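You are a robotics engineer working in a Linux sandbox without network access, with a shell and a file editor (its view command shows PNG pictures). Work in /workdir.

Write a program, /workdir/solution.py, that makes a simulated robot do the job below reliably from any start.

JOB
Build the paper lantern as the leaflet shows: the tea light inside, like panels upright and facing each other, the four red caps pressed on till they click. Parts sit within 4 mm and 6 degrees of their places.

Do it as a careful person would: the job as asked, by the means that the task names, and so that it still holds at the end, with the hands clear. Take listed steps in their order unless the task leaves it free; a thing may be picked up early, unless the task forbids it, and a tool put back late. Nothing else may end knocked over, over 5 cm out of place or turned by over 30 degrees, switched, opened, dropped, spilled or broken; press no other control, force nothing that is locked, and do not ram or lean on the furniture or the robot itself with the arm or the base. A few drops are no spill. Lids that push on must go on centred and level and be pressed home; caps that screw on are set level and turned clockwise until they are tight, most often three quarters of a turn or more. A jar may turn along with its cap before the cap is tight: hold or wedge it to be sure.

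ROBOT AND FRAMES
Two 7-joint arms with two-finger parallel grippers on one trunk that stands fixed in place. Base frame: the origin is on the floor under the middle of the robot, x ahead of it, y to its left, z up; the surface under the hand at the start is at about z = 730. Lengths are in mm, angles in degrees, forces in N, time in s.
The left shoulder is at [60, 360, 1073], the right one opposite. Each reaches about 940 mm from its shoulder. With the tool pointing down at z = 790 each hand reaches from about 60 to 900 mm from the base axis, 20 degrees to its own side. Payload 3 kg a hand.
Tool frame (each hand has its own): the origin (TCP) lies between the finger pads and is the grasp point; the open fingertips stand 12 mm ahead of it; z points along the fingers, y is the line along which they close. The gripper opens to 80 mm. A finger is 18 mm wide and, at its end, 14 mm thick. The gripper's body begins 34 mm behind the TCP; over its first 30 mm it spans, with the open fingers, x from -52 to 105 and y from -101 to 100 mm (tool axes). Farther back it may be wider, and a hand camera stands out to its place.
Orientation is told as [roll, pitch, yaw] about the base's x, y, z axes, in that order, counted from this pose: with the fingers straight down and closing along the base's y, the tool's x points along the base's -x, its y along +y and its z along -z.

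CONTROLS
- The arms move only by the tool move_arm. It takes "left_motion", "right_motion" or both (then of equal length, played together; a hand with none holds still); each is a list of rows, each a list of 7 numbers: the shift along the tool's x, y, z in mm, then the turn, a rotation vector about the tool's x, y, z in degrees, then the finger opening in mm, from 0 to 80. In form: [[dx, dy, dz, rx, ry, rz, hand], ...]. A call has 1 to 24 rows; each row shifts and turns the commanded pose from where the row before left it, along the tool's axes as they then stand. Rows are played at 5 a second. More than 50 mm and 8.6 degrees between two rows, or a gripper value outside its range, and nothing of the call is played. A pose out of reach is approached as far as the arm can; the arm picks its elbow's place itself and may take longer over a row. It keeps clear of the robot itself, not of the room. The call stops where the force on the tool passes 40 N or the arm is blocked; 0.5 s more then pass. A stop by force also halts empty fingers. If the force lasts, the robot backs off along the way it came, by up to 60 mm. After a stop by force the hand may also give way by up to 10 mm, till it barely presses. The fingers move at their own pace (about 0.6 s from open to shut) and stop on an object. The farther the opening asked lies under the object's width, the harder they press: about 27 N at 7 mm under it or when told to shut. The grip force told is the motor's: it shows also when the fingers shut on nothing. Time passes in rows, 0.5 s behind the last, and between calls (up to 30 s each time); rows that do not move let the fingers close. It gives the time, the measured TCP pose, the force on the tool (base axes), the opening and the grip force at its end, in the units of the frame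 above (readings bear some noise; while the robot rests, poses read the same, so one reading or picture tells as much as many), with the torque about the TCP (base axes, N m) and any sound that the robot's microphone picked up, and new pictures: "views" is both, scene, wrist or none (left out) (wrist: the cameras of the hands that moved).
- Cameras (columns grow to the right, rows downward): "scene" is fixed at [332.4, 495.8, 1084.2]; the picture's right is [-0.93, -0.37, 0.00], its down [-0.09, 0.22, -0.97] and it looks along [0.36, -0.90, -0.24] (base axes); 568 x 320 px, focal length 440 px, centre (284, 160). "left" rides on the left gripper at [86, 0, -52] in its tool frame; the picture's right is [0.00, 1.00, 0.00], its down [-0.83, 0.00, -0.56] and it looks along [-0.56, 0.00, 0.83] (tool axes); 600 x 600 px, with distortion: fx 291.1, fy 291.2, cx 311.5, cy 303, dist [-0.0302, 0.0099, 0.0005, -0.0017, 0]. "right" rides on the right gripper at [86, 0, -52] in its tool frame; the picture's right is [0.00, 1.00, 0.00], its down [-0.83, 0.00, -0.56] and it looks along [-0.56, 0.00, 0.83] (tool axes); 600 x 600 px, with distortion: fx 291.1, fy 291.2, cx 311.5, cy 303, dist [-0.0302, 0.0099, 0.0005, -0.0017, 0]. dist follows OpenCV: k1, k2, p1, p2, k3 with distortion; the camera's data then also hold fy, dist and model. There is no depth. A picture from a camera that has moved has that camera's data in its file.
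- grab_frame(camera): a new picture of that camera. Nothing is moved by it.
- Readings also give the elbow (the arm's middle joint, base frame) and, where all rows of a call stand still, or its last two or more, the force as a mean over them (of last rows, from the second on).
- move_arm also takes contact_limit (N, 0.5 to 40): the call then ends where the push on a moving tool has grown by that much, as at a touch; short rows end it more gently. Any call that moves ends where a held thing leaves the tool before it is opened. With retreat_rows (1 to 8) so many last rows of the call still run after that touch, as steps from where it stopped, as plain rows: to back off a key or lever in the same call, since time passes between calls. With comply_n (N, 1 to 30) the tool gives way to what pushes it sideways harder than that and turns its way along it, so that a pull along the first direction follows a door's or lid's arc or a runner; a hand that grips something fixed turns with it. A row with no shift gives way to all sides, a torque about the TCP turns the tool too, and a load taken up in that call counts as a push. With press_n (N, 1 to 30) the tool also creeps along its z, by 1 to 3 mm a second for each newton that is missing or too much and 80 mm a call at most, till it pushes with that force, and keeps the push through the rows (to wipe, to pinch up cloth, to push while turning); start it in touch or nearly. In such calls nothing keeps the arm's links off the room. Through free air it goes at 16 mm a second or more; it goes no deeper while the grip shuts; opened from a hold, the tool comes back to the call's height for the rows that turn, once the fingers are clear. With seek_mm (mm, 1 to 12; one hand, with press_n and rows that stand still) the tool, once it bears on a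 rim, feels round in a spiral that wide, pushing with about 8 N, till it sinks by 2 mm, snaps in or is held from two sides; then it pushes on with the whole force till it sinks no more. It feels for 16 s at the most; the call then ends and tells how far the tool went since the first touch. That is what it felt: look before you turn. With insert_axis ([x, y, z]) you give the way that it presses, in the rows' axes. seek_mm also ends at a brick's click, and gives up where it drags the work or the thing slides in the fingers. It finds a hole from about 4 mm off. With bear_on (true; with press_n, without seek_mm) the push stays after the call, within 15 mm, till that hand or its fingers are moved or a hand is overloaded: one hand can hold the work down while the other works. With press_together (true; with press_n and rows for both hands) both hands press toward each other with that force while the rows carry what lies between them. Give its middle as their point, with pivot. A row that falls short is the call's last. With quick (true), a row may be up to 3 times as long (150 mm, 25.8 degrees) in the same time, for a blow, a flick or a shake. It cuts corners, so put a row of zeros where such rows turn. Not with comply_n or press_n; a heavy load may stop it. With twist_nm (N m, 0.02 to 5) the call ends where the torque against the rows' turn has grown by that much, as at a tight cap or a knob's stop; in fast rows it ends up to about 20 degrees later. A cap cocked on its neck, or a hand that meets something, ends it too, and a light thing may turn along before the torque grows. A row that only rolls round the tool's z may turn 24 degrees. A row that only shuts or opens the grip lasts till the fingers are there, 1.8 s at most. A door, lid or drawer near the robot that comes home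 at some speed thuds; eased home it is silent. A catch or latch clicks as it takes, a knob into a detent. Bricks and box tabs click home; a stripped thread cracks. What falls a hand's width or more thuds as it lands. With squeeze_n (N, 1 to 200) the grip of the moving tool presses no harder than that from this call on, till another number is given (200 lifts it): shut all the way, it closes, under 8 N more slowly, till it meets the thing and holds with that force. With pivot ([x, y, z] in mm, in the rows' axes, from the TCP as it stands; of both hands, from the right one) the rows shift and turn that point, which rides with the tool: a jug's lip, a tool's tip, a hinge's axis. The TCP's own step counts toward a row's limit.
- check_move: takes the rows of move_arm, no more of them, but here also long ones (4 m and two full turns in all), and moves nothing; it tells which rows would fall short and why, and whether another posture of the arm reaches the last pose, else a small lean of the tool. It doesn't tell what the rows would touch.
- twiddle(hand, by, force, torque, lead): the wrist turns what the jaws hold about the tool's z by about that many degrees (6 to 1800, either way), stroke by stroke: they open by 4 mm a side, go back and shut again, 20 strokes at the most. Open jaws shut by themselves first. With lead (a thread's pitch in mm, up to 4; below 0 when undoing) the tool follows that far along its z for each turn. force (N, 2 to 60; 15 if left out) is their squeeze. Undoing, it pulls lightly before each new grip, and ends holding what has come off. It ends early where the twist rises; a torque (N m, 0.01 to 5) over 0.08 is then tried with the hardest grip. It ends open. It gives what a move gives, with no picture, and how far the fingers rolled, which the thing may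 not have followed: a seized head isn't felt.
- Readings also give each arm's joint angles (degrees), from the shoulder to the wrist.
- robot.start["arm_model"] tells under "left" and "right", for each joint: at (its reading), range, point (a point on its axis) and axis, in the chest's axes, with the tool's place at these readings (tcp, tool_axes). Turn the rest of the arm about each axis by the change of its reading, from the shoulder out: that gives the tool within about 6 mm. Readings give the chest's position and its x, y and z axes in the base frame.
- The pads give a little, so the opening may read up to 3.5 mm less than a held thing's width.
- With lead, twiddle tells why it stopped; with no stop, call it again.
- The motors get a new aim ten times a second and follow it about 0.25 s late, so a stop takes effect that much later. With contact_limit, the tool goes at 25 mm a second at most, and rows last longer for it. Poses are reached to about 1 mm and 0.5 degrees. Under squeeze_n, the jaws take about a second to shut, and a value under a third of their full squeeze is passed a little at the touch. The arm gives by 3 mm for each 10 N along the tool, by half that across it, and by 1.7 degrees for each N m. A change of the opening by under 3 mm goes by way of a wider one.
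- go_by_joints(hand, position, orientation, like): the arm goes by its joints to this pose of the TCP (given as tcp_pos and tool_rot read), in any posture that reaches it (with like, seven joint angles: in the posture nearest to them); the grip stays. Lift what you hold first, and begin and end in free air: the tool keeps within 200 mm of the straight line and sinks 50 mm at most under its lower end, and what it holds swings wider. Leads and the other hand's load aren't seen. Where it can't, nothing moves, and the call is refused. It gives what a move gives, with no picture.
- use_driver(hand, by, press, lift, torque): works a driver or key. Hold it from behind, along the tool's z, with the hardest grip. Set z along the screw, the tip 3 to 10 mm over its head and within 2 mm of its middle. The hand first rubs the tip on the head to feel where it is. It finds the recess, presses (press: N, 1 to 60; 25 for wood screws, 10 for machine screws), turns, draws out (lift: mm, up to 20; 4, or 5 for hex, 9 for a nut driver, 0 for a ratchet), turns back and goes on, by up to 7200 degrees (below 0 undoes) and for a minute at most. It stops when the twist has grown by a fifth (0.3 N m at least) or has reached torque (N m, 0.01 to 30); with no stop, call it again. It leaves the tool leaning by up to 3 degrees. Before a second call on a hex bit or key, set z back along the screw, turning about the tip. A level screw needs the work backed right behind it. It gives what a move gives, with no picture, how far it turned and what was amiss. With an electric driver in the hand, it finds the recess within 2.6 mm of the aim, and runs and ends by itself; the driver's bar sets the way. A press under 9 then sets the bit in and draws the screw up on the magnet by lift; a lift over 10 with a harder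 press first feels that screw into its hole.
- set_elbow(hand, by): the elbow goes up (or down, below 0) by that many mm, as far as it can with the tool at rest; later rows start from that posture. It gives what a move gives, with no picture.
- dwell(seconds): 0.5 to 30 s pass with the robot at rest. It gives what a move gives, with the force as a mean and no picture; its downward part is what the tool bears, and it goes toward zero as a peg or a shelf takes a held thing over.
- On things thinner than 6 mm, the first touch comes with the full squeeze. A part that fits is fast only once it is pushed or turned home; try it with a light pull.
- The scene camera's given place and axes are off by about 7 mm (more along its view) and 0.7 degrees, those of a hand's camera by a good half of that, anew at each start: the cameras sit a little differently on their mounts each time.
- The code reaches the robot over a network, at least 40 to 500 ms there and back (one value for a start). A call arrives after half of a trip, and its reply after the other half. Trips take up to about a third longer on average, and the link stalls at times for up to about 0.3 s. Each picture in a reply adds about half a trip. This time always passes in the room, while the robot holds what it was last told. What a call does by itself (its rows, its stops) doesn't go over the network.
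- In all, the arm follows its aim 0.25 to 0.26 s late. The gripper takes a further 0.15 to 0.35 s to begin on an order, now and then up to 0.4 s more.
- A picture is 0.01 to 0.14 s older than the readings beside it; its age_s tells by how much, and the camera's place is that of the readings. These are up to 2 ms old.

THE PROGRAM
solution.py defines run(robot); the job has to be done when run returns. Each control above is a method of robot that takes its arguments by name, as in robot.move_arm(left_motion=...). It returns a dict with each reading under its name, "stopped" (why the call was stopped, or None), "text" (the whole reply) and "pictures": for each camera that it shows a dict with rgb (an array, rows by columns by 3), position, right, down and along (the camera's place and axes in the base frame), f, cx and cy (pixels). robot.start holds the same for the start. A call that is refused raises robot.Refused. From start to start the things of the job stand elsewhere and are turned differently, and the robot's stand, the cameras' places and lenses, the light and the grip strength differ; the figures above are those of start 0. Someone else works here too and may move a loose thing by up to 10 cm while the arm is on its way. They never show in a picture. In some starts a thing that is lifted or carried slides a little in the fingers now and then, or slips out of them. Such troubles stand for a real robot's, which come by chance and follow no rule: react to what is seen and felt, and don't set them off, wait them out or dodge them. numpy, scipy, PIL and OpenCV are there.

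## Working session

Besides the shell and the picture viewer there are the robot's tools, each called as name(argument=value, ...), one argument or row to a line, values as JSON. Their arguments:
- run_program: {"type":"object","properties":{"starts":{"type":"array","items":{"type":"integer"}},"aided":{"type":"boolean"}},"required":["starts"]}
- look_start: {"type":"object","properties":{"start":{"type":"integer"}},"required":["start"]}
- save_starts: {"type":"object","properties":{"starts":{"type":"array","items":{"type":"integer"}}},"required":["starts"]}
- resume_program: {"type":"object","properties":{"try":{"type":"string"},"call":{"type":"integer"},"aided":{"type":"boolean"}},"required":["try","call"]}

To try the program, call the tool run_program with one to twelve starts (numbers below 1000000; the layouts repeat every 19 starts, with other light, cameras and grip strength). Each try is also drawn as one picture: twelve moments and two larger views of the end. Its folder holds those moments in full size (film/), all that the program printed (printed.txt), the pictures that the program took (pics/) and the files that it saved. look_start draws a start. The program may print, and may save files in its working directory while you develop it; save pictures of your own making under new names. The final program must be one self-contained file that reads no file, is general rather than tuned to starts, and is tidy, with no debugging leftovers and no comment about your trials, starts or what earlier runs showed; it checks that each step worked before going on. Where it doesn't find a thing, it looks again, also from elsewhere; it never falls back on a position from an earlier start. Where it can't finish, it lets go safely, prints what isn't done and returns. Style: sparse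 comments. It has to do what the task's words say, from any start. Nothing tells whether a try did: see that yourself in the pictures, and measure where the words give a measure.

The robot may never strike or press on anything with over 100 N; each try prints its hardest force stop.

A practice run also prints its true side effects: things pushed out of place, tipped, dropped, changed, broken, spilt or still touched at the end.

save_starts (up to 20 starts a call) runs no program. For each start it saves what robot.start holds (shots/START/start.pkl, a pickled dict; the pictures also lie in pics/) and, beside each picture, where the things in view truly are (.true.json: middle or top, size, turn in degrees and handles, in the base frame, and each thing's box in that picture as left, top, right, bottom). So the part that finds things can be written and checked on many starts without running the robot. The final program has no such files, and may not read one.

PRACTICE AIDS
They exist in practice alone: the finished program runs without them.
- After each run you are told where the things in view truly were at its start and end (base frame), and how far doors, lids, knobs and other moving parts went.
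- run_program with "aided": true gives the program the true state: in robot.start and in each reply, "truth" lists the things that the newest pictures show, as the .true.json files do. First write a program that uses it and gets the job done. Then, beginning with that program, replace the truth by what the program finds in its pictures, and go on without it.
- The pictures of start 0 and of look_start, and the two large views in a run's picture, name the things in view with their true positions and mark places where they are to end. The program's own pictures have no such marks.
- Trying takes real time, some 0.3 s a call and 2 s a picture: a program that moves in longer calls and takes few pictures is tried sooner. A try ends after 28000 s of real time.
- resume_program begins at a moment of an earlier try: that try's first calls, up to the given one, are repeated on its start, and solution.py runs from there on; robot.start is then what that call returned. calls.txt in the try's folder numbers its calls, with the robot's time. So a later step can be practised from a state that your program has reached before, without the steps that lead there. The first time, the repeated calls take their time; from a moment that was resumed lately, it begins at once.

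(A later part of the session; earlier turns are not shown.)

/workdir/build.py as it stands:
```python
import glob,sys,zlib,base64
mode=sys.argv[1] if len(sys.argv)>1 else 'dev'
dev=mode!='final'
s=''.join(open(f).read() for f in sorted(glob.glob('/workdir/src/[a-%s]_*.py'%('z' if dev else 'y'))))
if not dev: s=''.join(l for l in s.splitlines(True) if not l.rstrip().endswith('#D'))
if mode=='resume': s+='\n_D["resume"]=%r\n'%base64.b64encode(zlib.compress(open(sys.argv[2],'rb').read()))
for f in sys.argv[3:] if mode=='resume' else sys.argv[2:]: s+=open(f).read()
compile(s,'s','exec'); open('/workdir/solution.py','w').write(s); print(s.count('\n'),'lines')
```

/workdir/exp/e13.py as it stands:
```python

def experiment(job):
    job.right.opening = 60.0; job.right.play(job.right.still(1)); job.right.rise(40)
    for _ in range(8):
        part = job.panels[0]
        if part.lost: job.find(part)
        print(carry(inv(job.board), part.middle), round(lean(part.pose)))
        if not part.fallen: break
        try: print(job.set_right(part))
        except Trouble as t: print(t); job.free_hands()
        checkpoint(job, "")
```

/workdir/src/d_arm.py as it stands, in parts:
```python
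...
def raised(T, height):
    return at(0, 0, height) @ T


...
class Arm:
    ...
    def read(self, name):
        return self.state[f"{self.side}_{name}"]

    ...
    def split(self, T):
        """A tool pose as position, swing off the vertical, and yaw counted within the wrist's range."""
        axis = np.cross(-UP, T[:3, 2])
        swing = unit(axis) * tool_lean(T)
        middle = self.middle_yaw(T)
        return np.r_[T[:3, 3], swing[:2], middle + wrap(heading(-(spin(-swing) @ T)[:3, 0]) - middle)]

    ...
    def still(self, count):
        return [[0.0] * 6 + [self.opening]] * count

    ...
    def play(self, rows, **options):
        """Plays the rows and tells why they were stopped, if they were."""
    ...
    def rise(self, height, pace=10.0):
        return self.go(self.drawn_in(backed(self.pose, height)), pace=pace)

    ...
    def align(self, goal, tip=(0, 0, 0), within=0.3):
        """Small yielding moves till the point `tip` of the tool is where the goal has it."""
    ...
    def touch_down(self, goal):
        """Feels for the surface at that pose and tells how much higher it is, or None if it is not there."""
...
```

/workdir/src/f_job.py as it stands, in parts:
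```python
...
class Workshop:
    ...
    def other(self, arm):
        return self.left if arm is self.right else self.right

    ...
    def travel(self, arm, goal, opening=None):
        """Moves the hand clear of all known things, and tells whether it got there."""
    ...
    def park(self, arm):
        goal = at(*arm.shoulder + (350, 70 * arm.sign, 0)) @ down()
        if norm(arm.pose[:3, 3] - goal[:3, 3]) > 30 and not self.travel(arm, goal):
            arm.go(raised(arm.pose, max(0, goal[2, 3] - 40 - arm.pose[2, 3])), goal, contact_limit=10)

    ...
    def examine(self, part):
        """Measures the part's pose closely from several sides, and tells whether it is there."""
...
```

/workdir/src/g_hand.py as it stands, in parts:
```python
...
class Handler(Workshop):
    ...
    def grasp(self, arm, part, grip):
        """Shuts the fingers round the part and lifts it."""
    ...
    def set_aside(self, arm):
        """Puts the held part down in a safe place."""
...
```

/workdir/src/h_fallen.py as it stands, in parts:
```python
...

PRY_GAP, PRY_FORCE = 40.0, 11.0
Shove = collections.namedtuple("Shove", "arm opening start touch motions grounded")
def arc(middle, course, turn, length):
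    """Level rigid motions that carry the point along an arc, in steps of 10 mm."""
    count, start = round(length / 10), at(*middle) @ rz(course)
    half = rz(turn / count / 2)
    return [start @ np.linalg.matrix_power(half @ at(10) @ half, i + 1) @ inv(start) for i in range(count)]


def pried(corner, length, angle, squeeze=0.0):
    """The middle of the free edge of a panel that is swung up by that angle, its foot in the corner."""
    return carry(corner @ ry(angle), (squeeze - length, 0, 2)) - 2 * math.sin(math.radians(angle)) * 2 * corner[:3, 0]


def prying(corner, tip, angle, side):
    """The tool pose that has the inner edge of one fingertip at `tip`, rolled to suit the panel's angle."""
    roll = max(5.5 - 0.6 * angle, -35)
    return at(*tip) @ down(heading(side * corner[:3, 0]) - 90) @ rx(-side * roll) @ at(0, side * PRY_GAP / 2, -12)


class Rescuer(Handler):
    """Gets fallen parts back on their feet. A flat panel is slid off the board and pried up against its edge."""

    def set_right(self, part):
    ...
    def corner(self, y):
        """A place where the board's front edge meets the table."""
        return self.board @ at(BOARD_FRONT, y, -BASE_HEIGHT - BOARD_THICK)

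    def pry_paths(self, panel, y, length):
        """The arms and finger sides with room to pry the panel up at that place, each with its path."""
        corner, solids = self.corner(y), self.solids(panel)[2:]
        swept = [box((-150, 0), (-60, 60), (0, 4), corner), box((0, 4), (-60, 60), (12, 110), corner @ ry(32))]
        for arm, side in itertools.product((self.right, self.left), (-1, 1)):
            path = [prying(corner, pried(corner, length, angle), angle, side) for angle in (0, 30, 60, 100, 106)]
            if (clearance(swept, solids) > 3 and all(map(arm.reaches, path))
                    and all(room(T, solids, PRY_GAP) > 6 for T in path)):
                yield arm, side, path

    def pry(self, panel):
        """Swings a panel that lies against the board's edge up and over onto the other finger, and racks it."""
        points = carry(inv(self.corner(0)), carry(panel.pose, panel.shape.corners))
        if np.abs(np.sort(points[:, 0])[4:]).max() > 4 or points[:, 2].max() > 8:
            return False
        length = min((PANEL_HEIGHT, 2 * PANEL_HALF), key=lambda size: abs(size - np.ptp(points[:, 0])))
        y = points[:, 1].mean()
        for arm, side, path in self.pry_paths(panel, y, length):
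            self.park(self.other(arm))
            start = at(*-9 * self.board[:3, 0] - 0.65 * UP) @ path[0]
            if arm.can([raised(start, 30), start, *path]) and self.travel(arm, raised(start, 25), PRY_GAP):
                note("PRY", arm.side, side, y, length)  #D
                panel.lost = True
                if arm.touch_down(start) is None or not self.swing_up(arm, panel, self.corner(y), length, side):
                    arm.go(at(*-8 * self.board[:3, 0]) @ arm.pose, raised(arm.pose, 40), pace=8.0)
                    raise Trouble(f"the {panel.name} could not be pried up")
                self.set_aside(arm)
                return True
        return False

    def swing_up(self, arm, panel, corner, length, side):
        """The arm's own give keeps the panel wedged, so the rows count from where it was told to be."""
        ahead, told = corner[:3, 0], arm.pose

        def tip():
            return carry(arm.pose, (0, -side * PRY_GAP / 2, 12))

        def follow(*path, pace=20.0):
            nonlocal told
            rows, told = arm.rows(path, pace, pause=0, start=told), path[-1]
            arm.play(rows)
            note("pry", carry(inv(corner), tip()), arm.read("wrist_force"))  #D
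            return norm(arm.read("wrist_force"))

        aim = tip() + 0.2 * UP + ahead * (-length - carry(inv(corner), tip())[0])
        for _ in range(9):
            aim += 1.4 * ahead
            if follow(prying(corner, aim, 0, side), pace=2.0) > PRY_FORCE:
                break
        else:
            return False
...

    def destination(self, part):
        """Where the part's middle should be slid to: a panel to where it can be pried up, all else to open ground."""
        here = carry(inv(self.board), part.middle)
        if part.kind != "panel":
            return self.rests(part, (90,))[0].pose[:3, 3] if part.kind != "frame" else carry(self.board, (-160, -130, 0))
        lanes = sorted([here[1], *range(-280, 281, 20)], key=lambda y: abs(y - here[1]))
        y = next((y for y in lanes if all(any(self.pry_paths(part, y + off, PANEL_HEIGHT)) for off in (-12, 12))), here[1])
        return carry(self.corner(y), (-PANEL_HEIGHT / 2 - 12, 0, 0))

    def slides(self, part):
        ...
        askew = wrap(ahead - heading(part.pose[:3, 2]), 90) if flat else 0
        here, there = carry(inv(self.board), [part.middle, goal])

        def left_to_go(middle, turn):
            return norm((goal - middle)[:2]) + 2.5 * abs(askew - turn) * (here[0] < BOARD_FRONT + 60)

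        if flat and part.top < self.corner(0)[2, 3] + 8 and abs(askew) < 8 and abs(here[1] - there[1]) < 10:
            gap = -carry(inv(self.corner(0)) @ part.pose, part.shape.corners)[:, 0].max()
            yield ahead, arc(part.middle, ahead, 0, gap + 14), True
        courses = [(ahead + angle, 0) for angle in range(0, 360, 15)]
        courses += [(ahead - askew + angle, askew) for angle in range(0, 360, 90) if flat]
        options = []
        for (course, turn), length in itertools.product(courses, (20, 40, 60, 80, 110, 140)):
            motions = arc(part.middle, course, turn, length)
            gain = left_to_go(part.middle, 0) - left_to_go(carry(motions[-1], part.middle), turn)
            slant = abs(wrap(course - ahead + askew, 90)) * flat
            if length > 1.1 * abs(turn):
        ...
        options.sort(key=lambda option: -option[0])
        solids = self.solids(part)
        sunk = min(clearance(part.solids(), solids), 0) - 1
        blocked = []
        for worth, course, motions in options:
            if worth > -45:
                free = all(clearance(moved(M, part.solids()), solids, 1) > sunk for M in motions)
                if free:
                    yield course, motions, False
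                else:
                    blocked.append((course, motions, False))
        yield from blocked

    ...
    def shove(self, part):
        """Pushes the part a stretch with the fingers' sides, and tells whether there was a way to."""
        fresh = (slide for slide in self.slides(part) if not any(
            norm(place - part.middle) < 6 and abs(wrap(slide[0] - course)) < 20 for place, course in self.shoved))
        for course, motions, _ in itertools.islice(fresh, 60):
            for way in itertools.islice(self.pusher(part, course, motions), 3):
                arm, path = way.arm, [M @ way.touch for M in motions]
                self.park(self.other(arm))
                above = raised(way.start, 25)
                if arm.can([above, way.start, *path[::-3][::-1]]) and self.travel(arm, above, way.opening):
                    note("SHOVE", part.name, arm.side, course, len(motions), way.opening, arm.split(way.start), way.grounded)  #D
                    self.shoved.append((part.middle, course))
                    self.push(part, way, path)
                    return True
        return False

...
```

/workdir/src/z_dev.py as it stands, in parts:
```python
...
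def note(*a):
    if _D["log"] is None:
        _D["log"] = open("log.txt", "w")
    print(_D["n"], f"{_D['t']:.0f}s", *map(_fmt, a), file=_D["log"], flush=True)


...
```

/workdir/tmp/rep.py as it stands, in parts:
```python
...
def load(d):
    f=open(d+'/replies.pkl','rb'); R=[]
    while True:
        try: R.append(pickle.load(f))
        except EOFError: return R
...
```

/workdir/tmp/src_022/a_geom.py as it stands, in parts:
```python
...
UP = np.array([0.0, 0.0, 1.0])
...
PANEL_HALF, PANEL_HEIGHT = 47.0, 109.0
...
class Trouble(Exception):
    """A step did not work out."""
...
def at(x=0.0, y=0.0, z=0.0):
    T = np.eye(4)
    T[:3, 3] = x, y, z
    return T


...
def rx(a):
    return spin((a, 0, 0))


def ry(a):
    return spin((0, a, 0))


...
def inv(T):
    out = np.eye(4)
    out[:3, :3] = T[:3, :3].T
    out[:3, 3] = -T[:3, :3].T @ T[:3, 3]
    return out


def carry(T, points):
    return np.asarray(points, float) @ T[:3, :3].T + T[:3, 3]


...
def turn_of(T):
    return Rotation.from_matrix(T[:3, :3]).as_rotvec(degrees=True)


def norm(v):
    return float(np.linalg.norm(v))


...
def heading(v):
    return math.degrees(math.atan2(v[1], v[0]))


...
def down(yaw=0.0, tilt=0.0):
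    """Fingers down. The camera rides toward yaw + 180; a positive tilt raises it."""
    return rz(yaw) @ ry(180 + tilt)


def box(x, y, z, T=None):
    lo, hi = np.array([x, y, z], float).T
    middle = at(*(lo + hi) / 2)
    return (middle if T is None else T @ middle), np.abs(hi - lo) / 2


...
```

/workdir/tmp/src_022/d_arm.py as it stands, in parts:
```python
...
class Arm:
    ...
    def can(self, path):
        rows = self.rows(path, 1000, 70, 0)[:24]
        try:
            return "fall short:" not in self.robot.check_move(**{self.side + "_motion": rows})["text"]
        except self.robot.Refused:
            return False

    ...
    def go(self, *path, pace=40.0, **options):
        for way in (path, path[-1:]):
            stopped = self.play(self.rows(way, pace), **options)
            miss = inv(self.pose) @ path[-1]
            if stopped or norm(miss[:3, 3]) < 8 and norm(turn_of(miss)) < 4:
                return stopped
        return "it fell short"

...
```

```bash
cd /workdir; cut -c1-200 runs/023_start25/log.txt | head -120
```

```text
304 496s PRY right -1 -175.35 109.00
309 505s pry (-109.9 -0.9 1.8) [-4.70 -1.60 1.90]
310 506s pry (-109.5 -0.9 1.7) [-9.80 -1.30 6.30]
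311 511s pry (11.5 -0.6 103.0) [0.50 0.00 0.60]
321 525s search blossom panel (449.5 -355.5 731.7) (-1.0 -0.0 0.0) 0.88 [[0.88 90] [0.88 90] [0.88 90] [0.88 90] [0.88 90]]
321 525s cover 0.97
321 525s top 0.93 0.01
325 537s PRY right -1 -175.51 109.00
330 546s pry (-109.4 -0.0 2.5) [-5.30 -1.00 0.40]
331 546s pry (-109.3 -0.1 2.6) [-7.90 0.10 0.00]
332 547s pry (-109.0 -0.1 2.1) [-12.10 2.00 -0.60]
333 553s pry (13.9 -0.3 104.1) [-0.10 -0.20 -0.90]
343 566s search blossom panel (449.4 -355.5 731.6) (1.0 0.0 0.0) 0.85 [[0.85 90] [0.85 90] [0.85 90] [0.85 90] [0.85 90]]
343 566s cover 0.97
343 566s top 0.01 0.93
347 577s PRY right -1 -175.51 109.00
353 587s pry (-109.3 0.0 3.0) [-5.10 -0.10 -0.20]
354 588s pry (-109.1 -0.3 2.5) [-9.50 -1.50 0.40]
355 588s pry (-109.1 -0.3 2.4) [-9.40 -0.40 0.60]
356 589s pry (-108.9 -0.1 1.8) [-9.20 0.00 5.90]
357 590s pry (-108.8 -0.1 1.9) [-13.70 0.00 6.20]
358 596s pry (12.8 1.2 104.1) [-0.30 -0.20 0.00]
368 609s search blossom panel (449.2 -355.7 731.6) (1.0 0.0 0.0) 0.85 [[0.85 90] [0.85 90] [0.85 90] [0.85 90] [0.85 90]]
368 609s cover 0.97
368 609s top 0.02 0.93
372 621s PRY right -1 -175.69 109.00
378 631s pry (-111.4 0.2 1.7) [-5.00 0.40 5.50]
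379 632s pry (-109.2 0.6 2.0) [-7.00 -0.10 0.50]
380 632s pry (-108.9 0.6 2.0) [-8.90 0.30 6.60]
381 638s pry (13.3 -0.3 105.1) [0.80 0.30 0.40]
391 652s search blossom panel (446.8 -355.5 731.7) (1.0 0.0 0.0) 0.86 [[0.86 90] [0.86 90] [0.86 90] [0.86 90] [0.86 90]]
391 652s cover 0.97
391 652s top 0.02 0.93
394 660s SHOVE blossom panel right 0.16 2 52 (376.8 -355.7 741.7 0.0 -0.0 0.2) True
401 670s   reply: stopped in row 6 (right hand): the force on the tool changed by as much as was asked; the commanded pose now lies on the row's line, as far along as the tool got
401 670s pushed 0.80 (16.1 0.1 0.9 -0.2 0.1 0.1)
412 688s search blossom panel (451.1 -355.0 731.8) (1.0 0.0 0.0) 0.86 [[0.86 90] [0.86 90] [0.86 90] [0.86 90] [0.86 90]]
412 688s cover 0.97
412 688s top 0.01 0.93
415 694s PRY right -1 -174.95 109.00
420 702s pry (-109.5 -0.1 1.8) [-4.40 0.30 -0.60]
421 703s pry (-109.3 -0.1 1.8) [-6.90 1.20 4.10]
422 704s pry (-109.0 -0.2 1.8) [-9.40 0.60 1.30]
423 705s pry (-108.6 -0.2 2.1) [-15.60 3.10 4.00]
424 710s pry (13.4 -0.2 105.1) [-0.20 -0.30 0.00]
434 724s search blossom panel (446.4 -355.0 731.7) (1.0 0.0 0.0) 0.88 [[0.88 90] [0.88 90] [0.88 90] [0.88 90] [0.88 90]]
434 724s cover 0.97
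434 724s top 0.01 0.93
438 735s SHOVE blossom panel right 90.16 2 52 (446.6 -417.5 741.7 0.0 0.0 90.2) True
444 745s pushed 0.80 (-0.0 0.9 0.8 -0.1 -0.4 -0.0)
455 762s search blossom panel (446.3 -334.6 731.5) (1.0 0.0 0.0) 0.81 [[0.81 90] [0.81 90] [0.81 90] [0.81 90] [0.81 90]]
455 762s cover 0.98
455 762s top 0.02 0.93
458 768s SHOVE blossom panel right 0.16 2 52 (376.3 -334.8 741.7 0.0 -0.0 0.2) True
463 776s   reply: stopped in row 3 (right hand): the force on the tool changed by as much as was asked; the commanded pose now lies on the row's line, as far along as the tool got
463 776s pushed 0.60 (26.5 0.1 0.8 -0.1 0.2 -0.0)
467 783s end; cpu 31.95
```

```bash
cd /workdir; ls exp; cat exp/e12.py; for r in 020 021 022; do echo == $r; cut -c1-160 runs/${r}_start25/log.txt | head -40; done
```

```text
e1.py
e10.py
e11.py
e12.py
e13.py
e2.py
e3.py
e4.py
e5.py
e6.py
e7.py
e8.py
e9.py

def experiment(job):
    arm = job.right; B = job.board; n = B[:3, 0]; part = job.panels[0]; s = -1
    arm.opening = 60.0; arm.play(arm.still(1))
    def tool(P, theta, g):
        return at(*P) @ down(heading(s * n) - 90) @ rx(-s * theta) @ at(0, s * g / 2, -12)
    def tip(): return carry(arm.pose, (0, -s * arm.gap / 2, 12))
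    L = 109; z0 = tip()[2] + 0.3
    def trial(push, slope, edges, per):
        arm.rise(25)
        if not job.examine(part): job.find(part)
        e = carry(part.pose, (0, 0, 109)); e[2] = z0
        if abs(carry(inv(B), e)[0] + 315) > 25: print("astray", carry(inv(B), e)); return
        job.travel(arm, tool(e - 10 * n + 25 * UP, 5, 60), 60)
        arm.go(tool(e - 10 * n + 3 * UP, 5, 60), pace=5.0); arm.align(tool(e - 10 * n + 2 * UP, 5, 60)); arm.press(2, 9); arm.play(arm.still(1))
        P0 = tip() + (-200.7 - L - carry(inv(B), tip())[0]) * n + 0.3 * UP
        def P(phi, push=0):
            a = math.radians(phi)
            return P0 + n * (L - (L - push) * math.cos(a) - 2 * math.sin(a)) + UP * ((L - push) * math.sin(a) + 2 * math.cos(a) - 2)
        last = [arm.pose]
        def follow(poses):
            rows = []
            for T in poses:
                c = inv(last[0]) @ T; last[0] = T
                rows.append([*map(float, c[:3, 3]), *map(float, turn_of(c)), arm.opening])
            return arm.play(rows)
        follow([tool(p, 5, 60) for p in np.linspace(tip() + 0.3 * UP, P(0, push), 10)])
        out = [f"z {tip()[2] - z0:.1f} F {norm(arm.read('wrist_force')):.0f}"]
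        for a, b in zip(edges, edges[1:]):
            follow([tool(P(phi, push), max(5 - slope * phi, -35), 60) for phi in np.linspace(a, b, 1 + math.ceil((b - a) / per))[1:]])
            out.append(f"{b}:{norm(arm.read('wrist_force')):.0f}")
            if norm(arm.read("wrist_force")) < 2.5: break
        else:
            arm.look()
            follow([tool(P(phi, push), max(5 - slope * phi, -35), 60) for phi in np.linspace(b, 0, 24)[1:]]); out.append(f"back:{norm(arm.read('wrist_force')):.0f}")
            follow([tool(P(0, -5), 5, 60)])
        print(push, slope, per, *out)
    trial(4, 0.4, (0, 20, 28, 36, 44, 52, 60, 70, 80), 2)
    trial(7, 0.4, (0, 20, 28, 36, 44, 52, 60, 70, 80), 2)
    trial(6, 0.4, (0, 80), 3.4)
    trial(6, 0.15, (0, 20, 36, 52, 70), 2)
    trial(6, 0.8, (0, 20, 36, 52, 70, 80), 2)
    arm.rise(30)
    job.stand_down = lambda: 0
== 020
286 460s   reply: stopped in row 14 (right hand): the force on the tool passed its limit at 40 N (the readings are from after the stop); the commanded pose is n
289 468s   reply: stopped in row 4 (right hand): the force on the tool passed its limit at 40 N (the readings are from after the stop); the commanded pose is no
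299 481s search blossom panel (449.9 -355.4 731.9) (-1.0 0.0 0.0) 0.85 [[0.85 90] [0.85 90] [0.85 90] [0.85 90] [0.85 90]]
299 481s cover 0.97
299 481s top 0.93 0.01
302 489s   reply: stopped in row 10 (right hand): the force on the tool changed by as much as was asked; the commanded pose now lies on the row's line, as far a
306 494s Traceback (most recent call last):
  File "solution.py", line 1788, in run
    globals().get("experiment", Builder.build)(job)
    ~~~~~~~~~~~~~~~~~~~~~~~~~~~~~~~~~~~~~~~~~~^^^^^
  File "solution.py", line 1825, in experiment
    assert g0 > 64
           ^^^^^^^
AssertionError

306 494s end; cpu 4.63
== 021
308 501s end; cpu 0.08
== 022
310 504s search blossom panel (450.1 -355.2 731.6) (1.0 -0.0 -0.0) 0.88 [[0.88 90] [0.88 90] [0.88 90] [0.88 90] [0.88 90]]
310 504s cover 0.97
310 504s top 0.01 0.93
336 545s search blossom panel (450.1 -355.2 731.6) (-1.0 -0.0 0.0) 0.88 [[0.88 90] [0.88 90] [0.88 90] [0.88 90] [0.88 90]]
336 545s cover 0.98
336 545s top 0.93 0.01
366 598s search blossom panel (452.1 -356.3 731.9) (1.0 0.0 -0.0) 0.90 [[0.90 90] [0.90 90] [0.89 90] [0.89 90] [0.89 90]]
366 598s cover 0.97
366 598s top 0.01 0.93
395 652s search blossom panel (452.0 -356.6 731.7) (1.0 0.0 0.0) 0.84 [[0.84 90] [0.84 90] [0.84 90] [0.84 90] [0.84 90]]
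395 652s cover 0.98
395 652s top 0.02 0.93
414 687s search blossom panel (450.5 -356.8 731.6) (-1.0 -0.0 0.0) 0.87 [[0.87 90] [0.87 90] [0.87 90] [0.87 90] [0.87 90]]
414 687s cover 0.97
414 687s top 0.93 0.01
432 727s end; cpu 23.96
```

View /workdir/runs/023_start25/film.png

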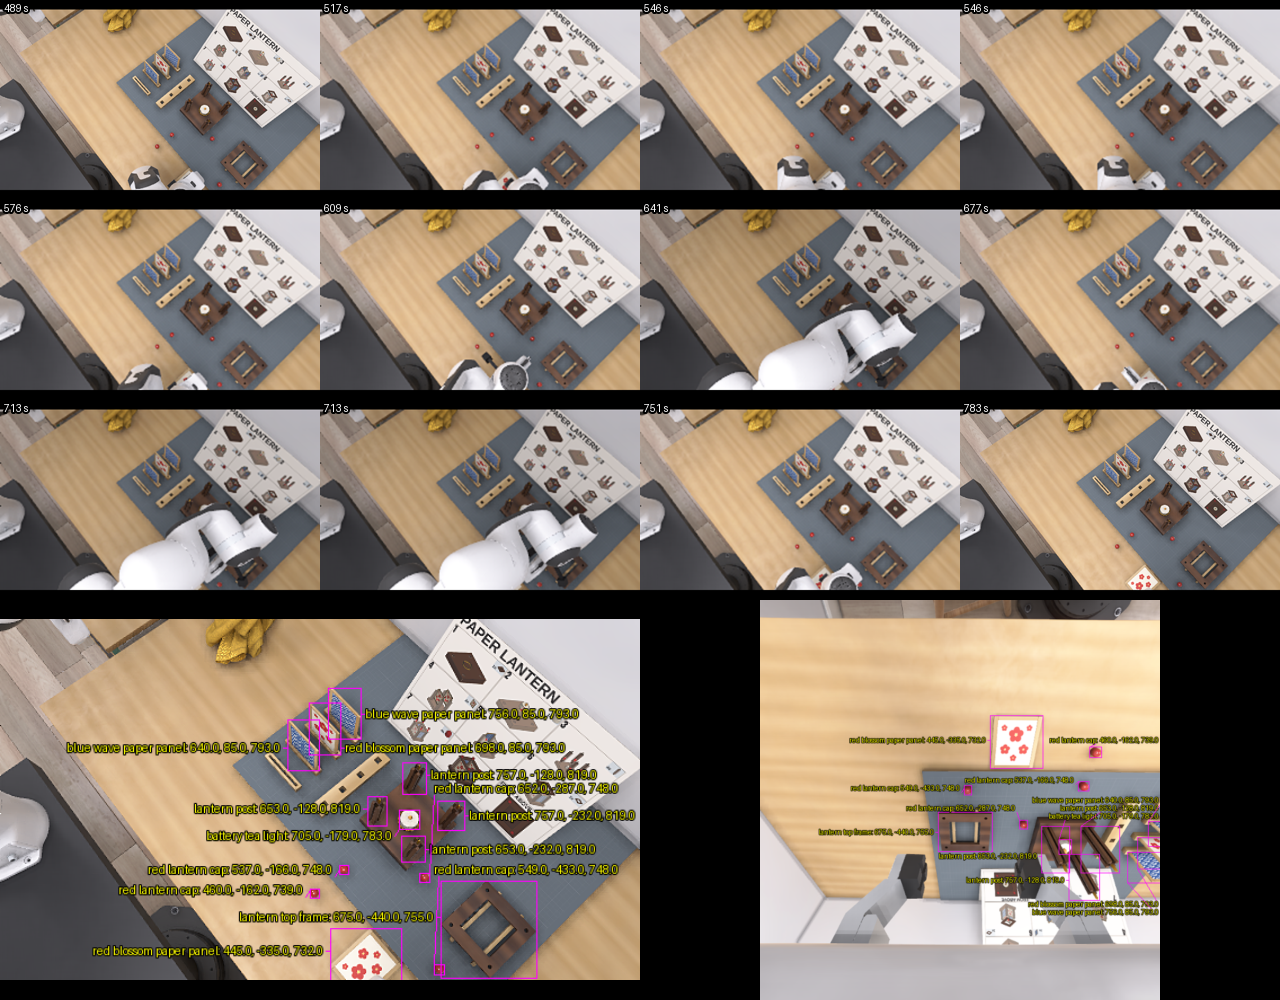

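```bash
cd /workdir; cat runs/022_start25/printed.txt; python3 - <<'E'
import pickle,numpy as np
f=open('runs/023_start25/replies.pkl','rb'); i=299
while True:
    try: n,kw,r=pickle.load(f)
    except EOFError: break
    if 305<=i<=312 or 326<=i<=334:
        rows=kw.get('right_motion')
        print(i,n,{k:v for k,v in kw.items() if 'motion' not in k}, len(rows or []), r.get('right_tcp_pos'), r.get('right_tool_rot'), r.get('right_wrist_force'), r.get('right_finger_gap'))
    i+=1
E
```

```text
4 0.4 2 z 0.6 F 8 20:1
7 0.4 2 z -0.6 F 17 20:17 28:20 36:19 44:19 52:19 60:21 70:22 80:21 back:15
6 0.4 3.4 z -0.4 F 13 80:19 back:14
6 0.15 2 z -0.3 F 12 20:13 36:1
6 0.8 2 z -0.4 F 13 20:10 36:11 52:16 70:16 80:16 back:14
undone ['the blossom panels', 'the wave panels', 'the top frame', 'the caps']
305 move_arm {'contact_limit': 3} 7 [405.5, -353.0, 749.6] [-5.6, 0.1, 90.5] [0.2, 0.9, -0.3] 39.5
306 move_arm {'comply_n': 5} 1 [406.9, -355.3, 747.5] [-5.6, 0.1, 90.5] [0.3, -0.2, 0.1] 39.5
307 move_arm {'press_n': 2, 'insert_axis': [-0.001745328365898309, 0.0975827511319315, 0.995225884164203]} 12 [406.7, -355.6, 745.5] [-5.4, 0.0, 90.5] [1.3, 0.3, -0.7] 39.5
308 move_arm {} 1 [406.7, -355.6, 745.5] [-5.5, 0.0, 90.5] [1.1, 0.0, 0.1] 39.5
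309 move_arm {} 6 [414.6, -356.4, 745.2] [-5.0, 0.0, 90.0] [-4.7, -1.6, 1.9] 40.0
310 move_arm {} 1 [415.1, -356.4, 745.0] [-4.6, 0.0, 90.0] [-9.8, -1.3, 6.3] 40.9
311 move_arm {} 24 [540.4, -355.8, 831.0] [35.2, 0.2, 89.9] [0.5, 0.0, 0.6] 39.6
312 move_arm {} 9 [542.1, -356.4, 872.2] [35.1, 0.2, 89.9] [-0.1, -0.9, -0.5] 39.6
326 move_arm {'contact_limit': 3} 7 [404.7, -355.4, 746.5] [-5.6, -0.2, 90.0] [0.8, -0.3, 0.2] 39.7
327 move_arm {'comply_n': 5} 1 [406.3, -355.5, 747.7] [-5.6, -0.3, 90.0] [0.0, -0.4, 0.4] 39.7
328 move_arm {'press_n': 2, 'insert_axis': [0.005235963831419589, 0.09758156211690422, 0.9952137576508784]} 12 [405.8, -355.2, 745.6] [-5.6, -0.2, 90.0] [0.3, 0.8, 1.4] 39.7
329 move_arm {} 1 [405.9, -355.2, 745.6] [-5.6, -0.2, 90.0] [-0.5, 0.7, -0.1] 39.5
330 move_arm {} 6 [415.1, -355.7, 745.9] [-5.0, 0.1, 90.0] [-5.3, -1.0, 0.4] 40.4
331 move_arm {} 1 [415.3, -355.8, 745.9] [-4.8, 0.1, 90.0] [-7.9, 0.1, 0.0] 40.6
332 move_arm {} 1 [415.6, -355.8, 745.4] [-4.7, 0.0, 90.0] [-12.1, 2.0, -0.6] 40.9
333 move_arm {} 24 [542.8, -355.5, 832.0] [35.4, 0.2, 90.4] [-0.1, -0.2, -0.9] 39.6
334 move_arm {} 9 [540.8, -354.9, 872.5] [35.3, 0.2, 90.4] [0.2, -1.3, 0.4] 39.6
```

```bash
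cd /workdir; cat > exp/e14.py <<'E'

def experiment(job):
    arm = job.right; B = job.board; n = B[:3, 0]; part = job.panels[0]; s = -1
    arm.opening = 60.0; arm.play(arm.still(1))
    L = 109; corner = job.corner(-175.3)
    def trial(gap, r0, push, slope, edges, per, sink=0.0):
        def tool(P, a):
            return at(*P) @ down(heading(s * n) - 90) @ rx(-s * max(r0 - slope * a, -35)) @ at(0, s * gap / 2, -12)
        def tip(): return carry(arm.pose, (0, -s * arm.gap / 2, 12))
        arm.rise(25)
        e = carry(corner, (-L - 14, 0, 0.4 + 14 * math.sin(math.radians(r0))))
        job.travel(arm, tool(e + 25 * UP, 0), gap)
        h = arm.touch_down(tool(e, 0))
        last = [arm.pose]
        def follow(poses):
            rows = []
            for T in poses:
                c = inv(last[0]) @ T; last[0] = T
                rows.append([*map(float, c[:3, 3]), *map(float, turn_of(c)), arm.opening])
            return arm.play(rows)
        dz = tip()[2] - corner[2, 3] - 2 - sink
        felt = at(0, 0, dz) @ corner @ at(-0.5)
        follow([tool(p, 0) for p in np.linspace(tip() + 0.2 * UP, pried(felt, L, 0, push), 12)])
        F = arm.read('wrist_force')
        out = [f"h {h} z {dz + 2:.1f} x {carry(inv(corner), tip())[0]:.1f} z {carry(inv(corner), tip())[2]:.1f} F {F[0]:.0f} {F[2]:.0f} |"]
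        for a, b in zip(edges, edges[1:]):
            follow([tool(pried(felt, L, phi, push), phi) for phi in np.linspace(a, b, 1 + math.ceil((b - a) / per))[1:]])
            q = carry(inv(felt @ ry(b)), tip()); F = np.array(arm.read('wrist_force')) @ (felt @ ry(b))[:3, :3]
            out.append(f"{b}:{-F[0]:.0f},{F[2]:.0f}({q[0] + L:.1f})")
            if norm(F) < 2.5: break
        else:
            follow([tool(pried(felt, L, phi, push), phi) for phi in np.linspace(b, 0, 24)[1:]]); out.append(f"back:{norm(arm.read('wrist_force')):.0f}")
            follow([tool(pried(felt, L, 0, -5), 0)])
        print(gap, r0, push, slope, per, *out)
    E = (0, 12, 30, 50, 70, 80, 86, 90)
    trial(40, 5.5, 6, 0.6, E, 4)
    trial(78, 3.2, 6, 0.6, E, 4)
    trial(78, 3.2, 4, 0.6, E, 4)
    trial(60, 4.5, 6, 0.6, E, 4)
    trial(78, 3.2, 6, 0.85, E, 4)
    trial(78, 3.2, 6, 0.6, (0, 85), 4)
    trial(78, 3.2, 6, 0.6, E + (94, 98), 4)
    arm.rise(30)
    job.examine(part); print(carry(inv(job.board), part.middle))
    job.stand_down = lambda: 0
E
python3 build.py resume runs/020_start25/check_0299.pkl exp/e14.py
```

```text
2139 lines
```

resume_program(
  try="020_start25",
  call=295,
)

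```text
start 25: the program ran to its end; ended at 669 s after 106 calls; force stops 0; side effects: none; picture: runs/024_start25/film.png
truly, at the start (base frame, mm): battery tea light middle [517.0, 126.0, 757.0], turned -123.0 degrees; lantern post middle [597.0, -35.0, 813.0], turned -90.0 degrees; lantern post middle [649.0, -35.0, 813.0], turned -90.0 degrees; lantern post middle [701.0, -35.0, 813.0], turned -90.0 degrees; lantern post middle [753.0, -35.0, 813.0], turned -90.0 degrees; red blossom paper panel middle [581.0, 85.0, 793.0], turned -90.0 degrees; red blossom paper panel middle [697.0, 85.0, 793.0], turned -90.0 degrees; blue wave paper panel middle [639.0, 85.0, 793.0], turned -90.0 degrees; blue wave paper panel middle [755.0, 85.0, 793.0], turned -90.0 degrees; lantern top frame middle [675.0, -440.0, 755.0], turned -90.0 degrees; red lantern cap middle [460.0, -162.0, 739.0], turned 4.0 degrees; red lantern cap middle [548.0, -433.0, 748.0], turned 103.0 degrees; red lantern cap middle [652.0, -287.0, 748.0], turned -80.0 degrees; red lantern cap middle [537.0, -166.0, 748.0], turned 25.0 degrees; lantern base middle [705.0, -180.0, 755.0], turned -90.0 degrees; lantern board middle [772.0, -180.0, 744.0], turned -90.0 degrees
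truly, at the end (base frame, mm): battery tea light middle [706.0, -179.0, 783.0], turned -123.0 degrees; lantern post middle [654.0, -128.0, 819.0], turned 0.0 degrees; lantern post middle [758.0, -128.0, 819.0], turned -90.0 degrees; lantern post middle [654.0, -232.0, 819.0], turned -90.0 degrees; lantern post middle [758.0, -232.0, 819.0], turned -90.0 degrees; red blossom paper panel middle [445.0, -354.0, 732.0], turned -90.0 degrees; red blossom paper panel middle [698.0, 85.0, 793.0], turned -90.0 degrees; blue wave paper panel middle [640.0, 85.0, 793.0], turned -90.0 degrees; blue wave paper panel middle [756.0, 85.0, 793.0], turned -90.0 degrees; lantern top frame middle [676.0, -440.0, 755.0], turned -90.0 degrees; red lantern cap middle [460.0, -162.0, 739.0], turned 4.0 degrees; red lantern cap middle [549.0, -433.0, 748.0], turned 103.0 degrees; red lantern cap middle [653.0, -287.0, 748.0], turned -80.0 degrees; red lantern cap middle [538.0, -166.0, 748.0], turned 25.0 degrees; lantern base middle [706.0, -180.0, 755.0], turned -90.0 degrees; lantern board middle [773.0, -180.0, 744.0], turned -90.0 degrees
40 5.5 6 0.6 4 h 0.3938153882209008 z 2.2 x -109.8 z 1.5 F -14 4 | 12:14,0(-0.4) 30:18,-1(-0.7) 50:18,-0(-0.8) 70:21,-1(-0.5) 80:18,1(0.1) 86:18,0(0.3) 90:19,0(0.4) back:18
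78 3.2 6 0.6 4 h 0.05749641949319084 z 1.4 x -109.7 z 1.2 F -11 6 | 12:13,-0(-0.3) 30:17,0(-1.1) 50:17,0(-1.1) 70:0,0(4.4)
78 3.2 4 0.6 4 h -0.14250358050685463 z 1.2 x -109.7 z 1.2 F -6 6 | 12:8,-1(-0.2) 30:9,0(-1.0) 50:11,-0(-0.8) 70:-1,-1(2.9)
60 4.5 6 0.6 4 h 0.18211713749201408 z 1.8 x -109.7 z 1.3 F -10 8 | 12:12,-1(-0.2) 30:20,-1(-0.3) 50:19,-0(-0.7) 70:22,0(-0.6) 80:19,0(-0.2) 86:18,0(-0.2) 90:20,0(-0.1) back:11
78 3.2 6 0.85 4 h 0.15749641949321358 z 1.4 x -108.7 z 1.3 F -12 3 | 12:11,-1(-0.1) 30:14,-0(-0.8) 50:14,-0(-0.8) 70:-0,0(4.3)
78 3.2 6 0.6 4 h -0.24250358050687737 z 1.2 x -108.9 z 1.3 F -13 7 | 85:0,0(5.2)
78 3.2 6 0.6 4 h 0.05749641949319084 z 1.4 x -108.8 z 1.2 F -13 5 | 12:13,0(0.4) 30:15,1(-0.4) 50:16,-0(-0.7) 70:0,0(4.3)
[-259.84 -173.8   -33.12]
undone ['the blossom panels', 'the wave panels', 'the top frame', 'the caps']
```

```bash
cd /workdir; python3 - <<'E'
s=open('exp/e14.py').read()
a=s.index("    E = (0, 12"); b=s.index("    arm.rise(30)")
s=s[:a]+'''    E = (0, 12, 30, 50, 70, 80, 86, 90)
    trial(40, 8, 6, 0.6, E, 4)
    trial(40, 11, 6, 0.6, E, 4)
    trial(40, 8, 6, 0.6, (0, 88), 4)
    trial(40, 5.5, 6, 0.6, (0, 88), 4)
    trial(40, 8, 4, 0.6, E, 4)
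    trial(40, 8, 6, 0.35, E, 4)
    trial(78, 8, 6, 0.6, E, 4)
    trial(40, 11, 4, 0.6, (0, 88), 4)
    trial(40, 8, 6, 0.6, E + (94, 98), 4)
'''+s[b:]
open('exp/e14.py','w').write(s)
E
python3 build.py resume runs/020_start25/check_0299.pkl exp/e14.py
```

```text
2141 lines
```

resume_program(
  try="020_start25",
  call=295,
)

```text
start 25: the program ran to its end; ended at 667 s after 98 calls; force stops 1, the hardest at 88 N; side effects: none; picture: runs/025_start25/film.png
truly, at the start (base frame, mm): battery tea light middle [517.0, 126.0, 757.0], turned -123.0 degrees; lantern post middle [597.0, -35.0, 813.0], turned -90.0 degrees; lantern post middle [649.0, -35.0, 813.0], turned -90.0 degrees; lantern post middle [701.0, -35.0, 813.0], turned -90.0 degrees; lantern post middle [753.0, -35.0, 813.0], turned -90.0 degrees; red blossom paper panel middle [581.0, 85.0, 793.0], turned -90.0 degrees; red blossom paper panel middle [697.0, 85.0, 793.0], turned -90.0 degrees; blue wave paper panel middle [639.0, 85.0, 793.0], turned -90.0 degrees; blue wave paper panel middle [755.0, 85.0, 793.0], turned -90.0 degrees; lantern top frame middle [675.0, -440.0, 755.0], turned -90.0 degrees; red lantern cap middle [460.0, -162.0, 739.0], turned 4.0 degrees; red lantern cap middle [548.0, -433.0, 748.0], turned 103.0 degrees; red lantern cap middle [652.0, -287.0, 748.0], turned -80.0 degrees; red lantern cap middle [537.0, -166.0, 748.0], turned 25.0 degrees; lantern base middle [705.0, -180.0, 755.0], turned -90.0 degrees; lantern board middle [772.0, -180.0, 744.0], turned -90.0 degrees
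truly, at the end (base frame, mm): battery tea light middle [705.0, -179.0, 783.0], turned -123.0 degrees; lantern post middle [653.0, -128.0, 819.0], turned 0.0 degrees; lantern post middle [757.0, -128.0, 819.0], turned -90.0 degrees; lantern post middle [653.0, -232.0, 819.0], turned -90.0 degrees; lantern post middle [757.0, -232.0, 819.0], turned -90.0 degrees; red blossom paper panel middle [450.0, -358.0, 732.0], turned -90.0 degrees; red blossom paper panel middle [698.0, 85.0, 793.0], turned -90.0 degrees; blue wave paper panel middle [640.0, 85.0, 793.0], turned -90.0 degrees; blue wave paper panel middle [756.0, 85.0, 793.0], turned -90.0 degrees; lantern top frame middle [675.0, -440.0, 755.0], turned -90.0 degrees; red lantern cap middle [460.0, -162.0, 739.0], turned 4.0 degrees; red lantern cap middle [549.0, -433.0, 748.0], turned 103.0 degrees; red lantern cap middle [653.0, -287.0, 748.0], turned -80.0 degrees; red lantern cap middle [537.0, -166.0, 748.0], turned 25.0 degrees; lantern base middle [705.0, -180.0, 755.0], turned -90.0 degrees; lantern board middle [772.0, -180.0, 744.0], turned -90.0 degrees
40 8 6 0.6 4 h 0.282223096773464 z 2.6 x -109.5 z 2.3 F -11 6 | 12:12,-1(-0.1) 30:-1,1(4.8)
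40 11 6 0.6 4 h 0.13029331014013223 z 3.3 x -109.7 z 3.0 F -13 7 | 12:-1,1(5.9)
40 8 6 0.6 4 h 0.18222309677344128 z 2.6 x -109.9 z 2.3 F -13 9 | 88:-0,-1(7.1)
40 5.5 6 0.6 4 h -0.006184611779190163 z 1.8 x -109.6 z 1.8 F -14 4 | 88:17,1(0.0) back:17
40 8 4 0.6 4 h 0.08222309677341855 z 2.4 x -109.3 z 2.4 F -10 -0 | 12:1,-0(4.0)
40 8 6 0.35 4 h 0.08222309677341855 z 2.5 x -109.5 z 2.1 F -11 13 | 12:-1,0(6.1)
78 8 6 0.6 4 h 0.13793417853219125 z 2.6 x -138.3 z 2.2 F -0 2 | 12:-0,0(-23.6)
40 11 4 0.6 4 h 0.030293310140109497 z 3.2 x -109.2 z 3.1 F -10 6 | 88:-0,-1(3.9)
40 8 6 0.6 4 h 0.08222309677341855 z 2.5 x -109.1 z 2.5 F -13 5 | 12:-1,0(5.1)
[-254.68 -177.03  -33.04]
undone ['the blossom panels', 'the wave panels', 'the top frame', 'the caps']
```

```bash
cd /workdir; cat tmp/ed.py; python3 - <<'E'
import sys; sys.path.insert(0,'tmp')
s=open('src/h_fallen.py').read()
a=s.index("    def pry(self, panel):"); b=s.index("    def destination(self")
s=s[:a]+'''    def pry(self, panel):
        """Stands up a panel that lies against the board's edge, and racks it."""
        points = carry(inv(self.corner(0)), carry(panel.pose, panel.shape.corners))
        if np.sort(points[:, 0])[4] < -9 or np.ptp(np.sort(points[:, 0])[4:]) > 5 or points[:, 2].max() > 8:
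            return False
        length = min((PANEL_HEIGHT, 2 * PANEL_HALF), key=lambda size: abs(size - np.ptp(points[:, 0])))
        y, ahead = points[:, 1].mean(), self.board[:3, 0]
        for arm, side, path in self.pry_paths(panel, y, length):
            self.park(self.other(arm))
            start = at(*-16 * ahead + 0.3 * UP) @ path[0]
            if arm.can([raised(start, 30), start, *path]) and self.travel(arm, raised(start, 25), PRY_GAP):
                note("PRY", arm.side, side, y, length)  #D
                panel.lost = True
                corner = self.wedge(arm, start, self.corner(y), length, side)
                if corner is None or not self.swing_up(arm, corner, length, side):
                    arm.go(at(*-8 * ahead + 2 * UP) @ arm.pose, raised(arm.pose, 40), pace=8.0)
                    raise Trouble(f"the {panel.name} could not be pried up")
                lying = self.corner(y) @ at(-length / 2, 0, 2)
                panel.pose = corner @ at(-3, 0, length / 2) @ ry(90) @ inv(lying) @ at(
                    *lying[:3, 3] - panel.middle) @ panel.pose
                self.grasp(arm, panel, inv(panel.pose) @ corner @ at(-3, 0, length - 9) @ down(-90 * side))
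                panel.lost = False
                self.set_aside(arm)
                return True
        return False

    def wedge(self, arm, start, corner, length, side):
        """Slides the panel home and sets the fingertip on the table behind it. Gives the corner as it was felt."""
        ahead = corner[:3, 0]
        if arm.go(raised(start, 2), pace=4.0, contact_limit=3):
            return None
        arm.align(start, within=0.5)
        if not arm.go(at(*24 * ahead) @ start, pace=1.5, contact_limit=3):
            return None
        reach = (fingertip(arm.pose, side) - fingertip(start, side)) @ ahead
        if arm.touch_down(at(*(reach - 2) * ahead - 1.2 * UP) @ start) is None or abs(reach - 16) > 4:
            return None
        note("wedge", reach, carry(inv(corner), fingertip(arm.pose, side)))  #D
        return corner @ at(reach - 16, 0, fingertip(arm.pose, side)[2] - pried(corner, length, 0)[2])

    def swing_up(self, arm, corner, length, side):
        """The arm's own give keeps the panel wedged, so the rows count from where the tool was told to be."""
        told = arm.pose

        def follow(path, pace):
            nonlocal told
            rows, told = arm.rows(path, pace, pause=0, start=told), path[-1]
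            stopped = arm.play(rows)
            note("pry", carry(inv(corner), fingertip(arm.pose, side)), arm.read("wrist_force"))  #D
            return not stopped and norm(arm.read("wrist_force")) > 4

        def at_angle(angle, squeeze=6.0):
            return prying(corner, pried(corner, length, angle, squeeze), angle, side)

        if not follow([at_angle(0)], 1.2):
            return False
        for angles in np.split(np.arange(2, 95, 2), (6, 15, 25, 35, 42)):
            if not follow([at_angle(angle) for angle in angles], 20.0):
                return False
        follow([at_angle(94, -2.5), at_angle(88, -2.5), corner @ at(-3, 0, length - 9) @ down(-90 * side)], 3.0)
        return True

'''+s[b:]
s=s.replace("PRY_GAP, PRY_FORCE = 40.0, 11.0","PRY_GAP = 50.0")
s=s.replace("roll = max(5.5 - 0.6 * angle, -35)","roll = max(4.6 - 0.6 * angle, -35)")
s=s.replace("@ at(0, side * PRY_GAP / 2, -12)\n",'''@ at(0, side * PRY_GAP / 2, -12)


def fingertip(T, side):
    return carry(T, (0, -side * PRY_GAP / 2, 12))
''')
s=s.replace("for angle in (0, 30, 60, 100, 106)]","for angle in (0, 30, 60, 94)]")
s=s.replace("box((0, 4), (-60, 60), (12, 110), corner @ ry(32))","box((0, 20), (-60, 60), (12, 110), corner)")
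s=s.replace("yield ahead, arc(part.middle, ahead, 0, gap + 14), True","yield ahead, arc(part.middle, ahead, 0, gap + 14)").replace("yield course, motions, False","yield course, motions").replace("blocked.append((course, motions, False))","blocked.append((course, motions))").replace("for course, motions, _ in itertools","for course, motions in itertools")
open('src/h_fallen.py','w').write(s)
E
python3 build.py resume runs/020_start25/check_0299.pkl exp/e13.py
```

```text
def sub(f,a,b):
    s=open('/workdir/src/'+f).read(); assert s.count(a)==1,(f,a[:60],s.count(a)); open('/workdir/src/'+f,'w').write(s.replace(a,b))
def between(f,a,b,new):
    s=open('/workdir/src/'+f).read(); assert s.count(a)==1,(f,a,s.count(a)); i=s.index(a); j=s.index(b,i+len(a)) if b else len(s)
    open('/workdir/src/'+f,'w').write(s[:i]+new+s[j:])
2114 lines
```

resume_program(
  try="020_start25",
  call=295,
)

```text
start 25: the program ran to its end; ended at 685 s after 129 calls; force stops 0; side effects: none; picture: runs/026_start25/film.png
truly, at the start (base frame, mm): battery tea light middle [517.0, 126.0, 757.0], turned -123.0 degrees; lantern post middle [597.0, -35.0, 813.0], turned -90.0 degrees; lantern post middle [649.0, -35.0, 813.0], turned -90.0 degrees; lantern post middle [701.0, -35.0, 813.0], turned -90.0 degrees; lantern post middle [753.0, -35.0, 813.0], turned -90.0 degrees; red blossom paper panel middle [581.0, 85.0, 793.0], turned -90.0 degrees; red blossom paper panel middle [697.0, 85.0, 793.0], turned -90.0 degrees; blue wave paper panel middle [639.0, 85.0, 793.0], turned -90.0 degrees; blue wave paper panel middle [755.0, 85.0, 793.0], turned -90.0 degrees; lantern top frame middle [675.0, -440.0, 755.0], turned -90.0 degrees; red lantern cap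 middle [460.0, -162.0, 739.0], turned 4.0 degrees; red lantern cap middle [548.0, -433.0, 748.0], turned 103.0 degrees; red lantern cap middle [652.0, -287.0, 748.0], turned -80.0 degrees; red lantern cap middle [537.0, -166.0, 748.0], turned 25.0 degrees; lantern base middle [705.0, -180.0, 755.0], turned -90.0 degrees; lantern board middle [772.0, -180.0, 744.0], turned -90.0 degrees
truly, at the end (base frame, mm): battery tea light middle [705.0, -179.0, 783.0], turned -123.0 degrees; lantern post middle [653.0, -128.0, 819.0], turned 0.0 degrees; lantern post middle [757.0, -128.0, 819.0], turned -90.0 degrees; lantern post middle [653.0, -232.0, 819.0], turned -90.0 degrees; lantern post middle [757.0, -232.0, 819.0], turned -90.0 degrees; red blossom paper panel middle [580.0, 86.0, 793.0], turned -90.0 degrees; red blossom paper panel middle [698.0, 85.0, 793.0], turned -90.0 degrees; blue wave paper panel middle [640.0, 85.0, 793.0], turned -90.0 degrees; blue wave paper panel middle [756.0, 85.0, 793.0], turned -90.0 degrees; lantern top frame middle [675.0, -440.0, 755.0], turned -90.0 degrees; red lantern cap middle [460.0, -162.0, 739.0], turned 4.0 degrees; red lantern cap middle [548.0, -433.0, 748.0], turned 103.0 degrees; red lantern cap middle [652.0, -287.0, 748.0], turned -80.0 degrees; red lantern cap middle [537.0, -166.0, 748.0], turned 25.0 degrees
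[-255.71 -175.35  -32.84] 90
the blossom panel could not be pried up
[-255.75 -175.03  -33.18] 90
the blossom panel could not be pried up
[-255.63 -175.33  -33.01] 90
the blossom panel could not be pried up
[-255.79 -175.28  -33.26] 90
True
[-123.8   265.62   28.59] 1
undone ['the blossom panels', 'the wave panels', 'the top frame', 'the caps']
```

```bash
cd /workdir; grep -v -e cover -e top -e search runs/026_start25/log.txt | cut -c1-150
```

```text
304 496s PRY right -1 -175.35 109.00
332 537s PRY right -1 -175.03 109.00
355 575s PRY right -1 -175.33 109.00
376 611s PRY right -1 -175.28 109.00
385 625s wedge 14.79 (-112.3 0.2 1.8)
386 627s pry (-107.5 0.6 1.7) [-13.20 -1.50 6.00]
387 629s pry (-105.8 0.6 22.2) [-13.50 -0.20 2.80]
388 631s pry (-93.9 0.7 54.3) [-15.50 -1.10 8.80]
389 634s pry (-70.0 1.1 83.1) [-13.40 -0.90 14.80]
390 637s pry (-37.5 0.3 102.1) [-6.90 -0.50 18.90]
391 639s pry (-11.9 0.7 107.8) [-1.30 -2.10 17.10]
392 640s pry (7.0 0.6 108.4) [1.60 0.30 17.90]
393 645s pry (-28.0 1.2 89.6) [0.50 -0.10 0.40]
394 646s gripped 3.60 [-0.50 0.70 -0.10]
396 648s   check: right hand would fall short: row 2, 3 (row 2: joint 1 at its end (1 is at the shoulder); short by 15.0 mm and 0.0 degrees; another p
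397 648s   check: right hand would fall short: row 2, 3 (row 2: joint 1 at its end (1 is at the shoulder); short by 15.0 mm and 0.0 degrees; another p
400 654s   check: left hand would fall short: row 1, 2 (row 1: the arm would meet the other arm; short by 151.0 mm and 19.0 degrees; another posture o
401 654s   check: left hand would fall short: row 2, 3 (row 2: the arm would meet the other arm; short by 153.0 mm and 20.0 degrees; another posture o
402 654s   check: left hand would fall short: row 2, 3 (row 2: the arm would meet the other arm; short by 147.0 mm and 19.0 degrees; another posture o
403 654s   check: left hand would fall short: row 2, 3 (row 2: the arm would meet the other arm; short by 135.0 mm and 18.0 degrees; another posture o
404 654s   check: left hand would fall short: row 1, 2 (row 1: the arm would meet the other arm; short by 82.0 mm and 13.0 degrees; another posture of
405 654s   check: left hand would fall short: row 2, 3 (row 2: the arm would meet the other arm; short by 84.0 mm and 14.0 degrees; another posture of
406 654s   check: left hand would fall short: row 2, 3 (row 2: the arm would meet the other arm; short by 80.0 mm and 13.0 degrees; another posture of
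407 654s   check: left hand would fall short: row 2, 3 (row 2: the arm would meet the other arm; short by 70.0 mm and 11.0 degrees; another posture of
408 654s   check: left hand would fall short: row 1, 2 (row 1: the arm would meet the other arm; short by 115.0 mm and 13.0 degrees; no clear posture 
409 654s   check: left hand would fall short: row 2, 3 (row 2: the arm would meet the other arm; short by 109.0 mm and 13.0 degrees; no clear posture 
410 654s   check: left hand would fall short: row 2, 3 (row 2: the arm would meet the other arm; short by 99.0 mm and 11.0 degrees; no clear posture r
411 654s   check: left hand would fall short: row 2, 3 (row 2: the arm would meet the other arm; short by 81.0 mm and 9.0 degrees; no clear posture re
417 666s base seen 0.66 19
417 666s hold blossom panel (0.6 -0.1 1.7 0.0 -0.0 0.0) 0.90 0.90 3.60
420 670s aligned (-0.0 -0.1 15.4 -0.0 0.0 -0.1) [-0.40 -0.20 -0.20]
421 672s sunk (-0.5 0.6 -0.0 -0.0 -0.1 0.3) [-0.20 0.90 6.00]
426 680s refit blossom panel (0.5 -0.4 0.1 0.9 0.1 -0.2) 0.89
426 680s LEFT blossom panel (-0.5 0.4 0.1 -0.9 -0.1 -0.2) True
428 685s end; cpu 15.84
```

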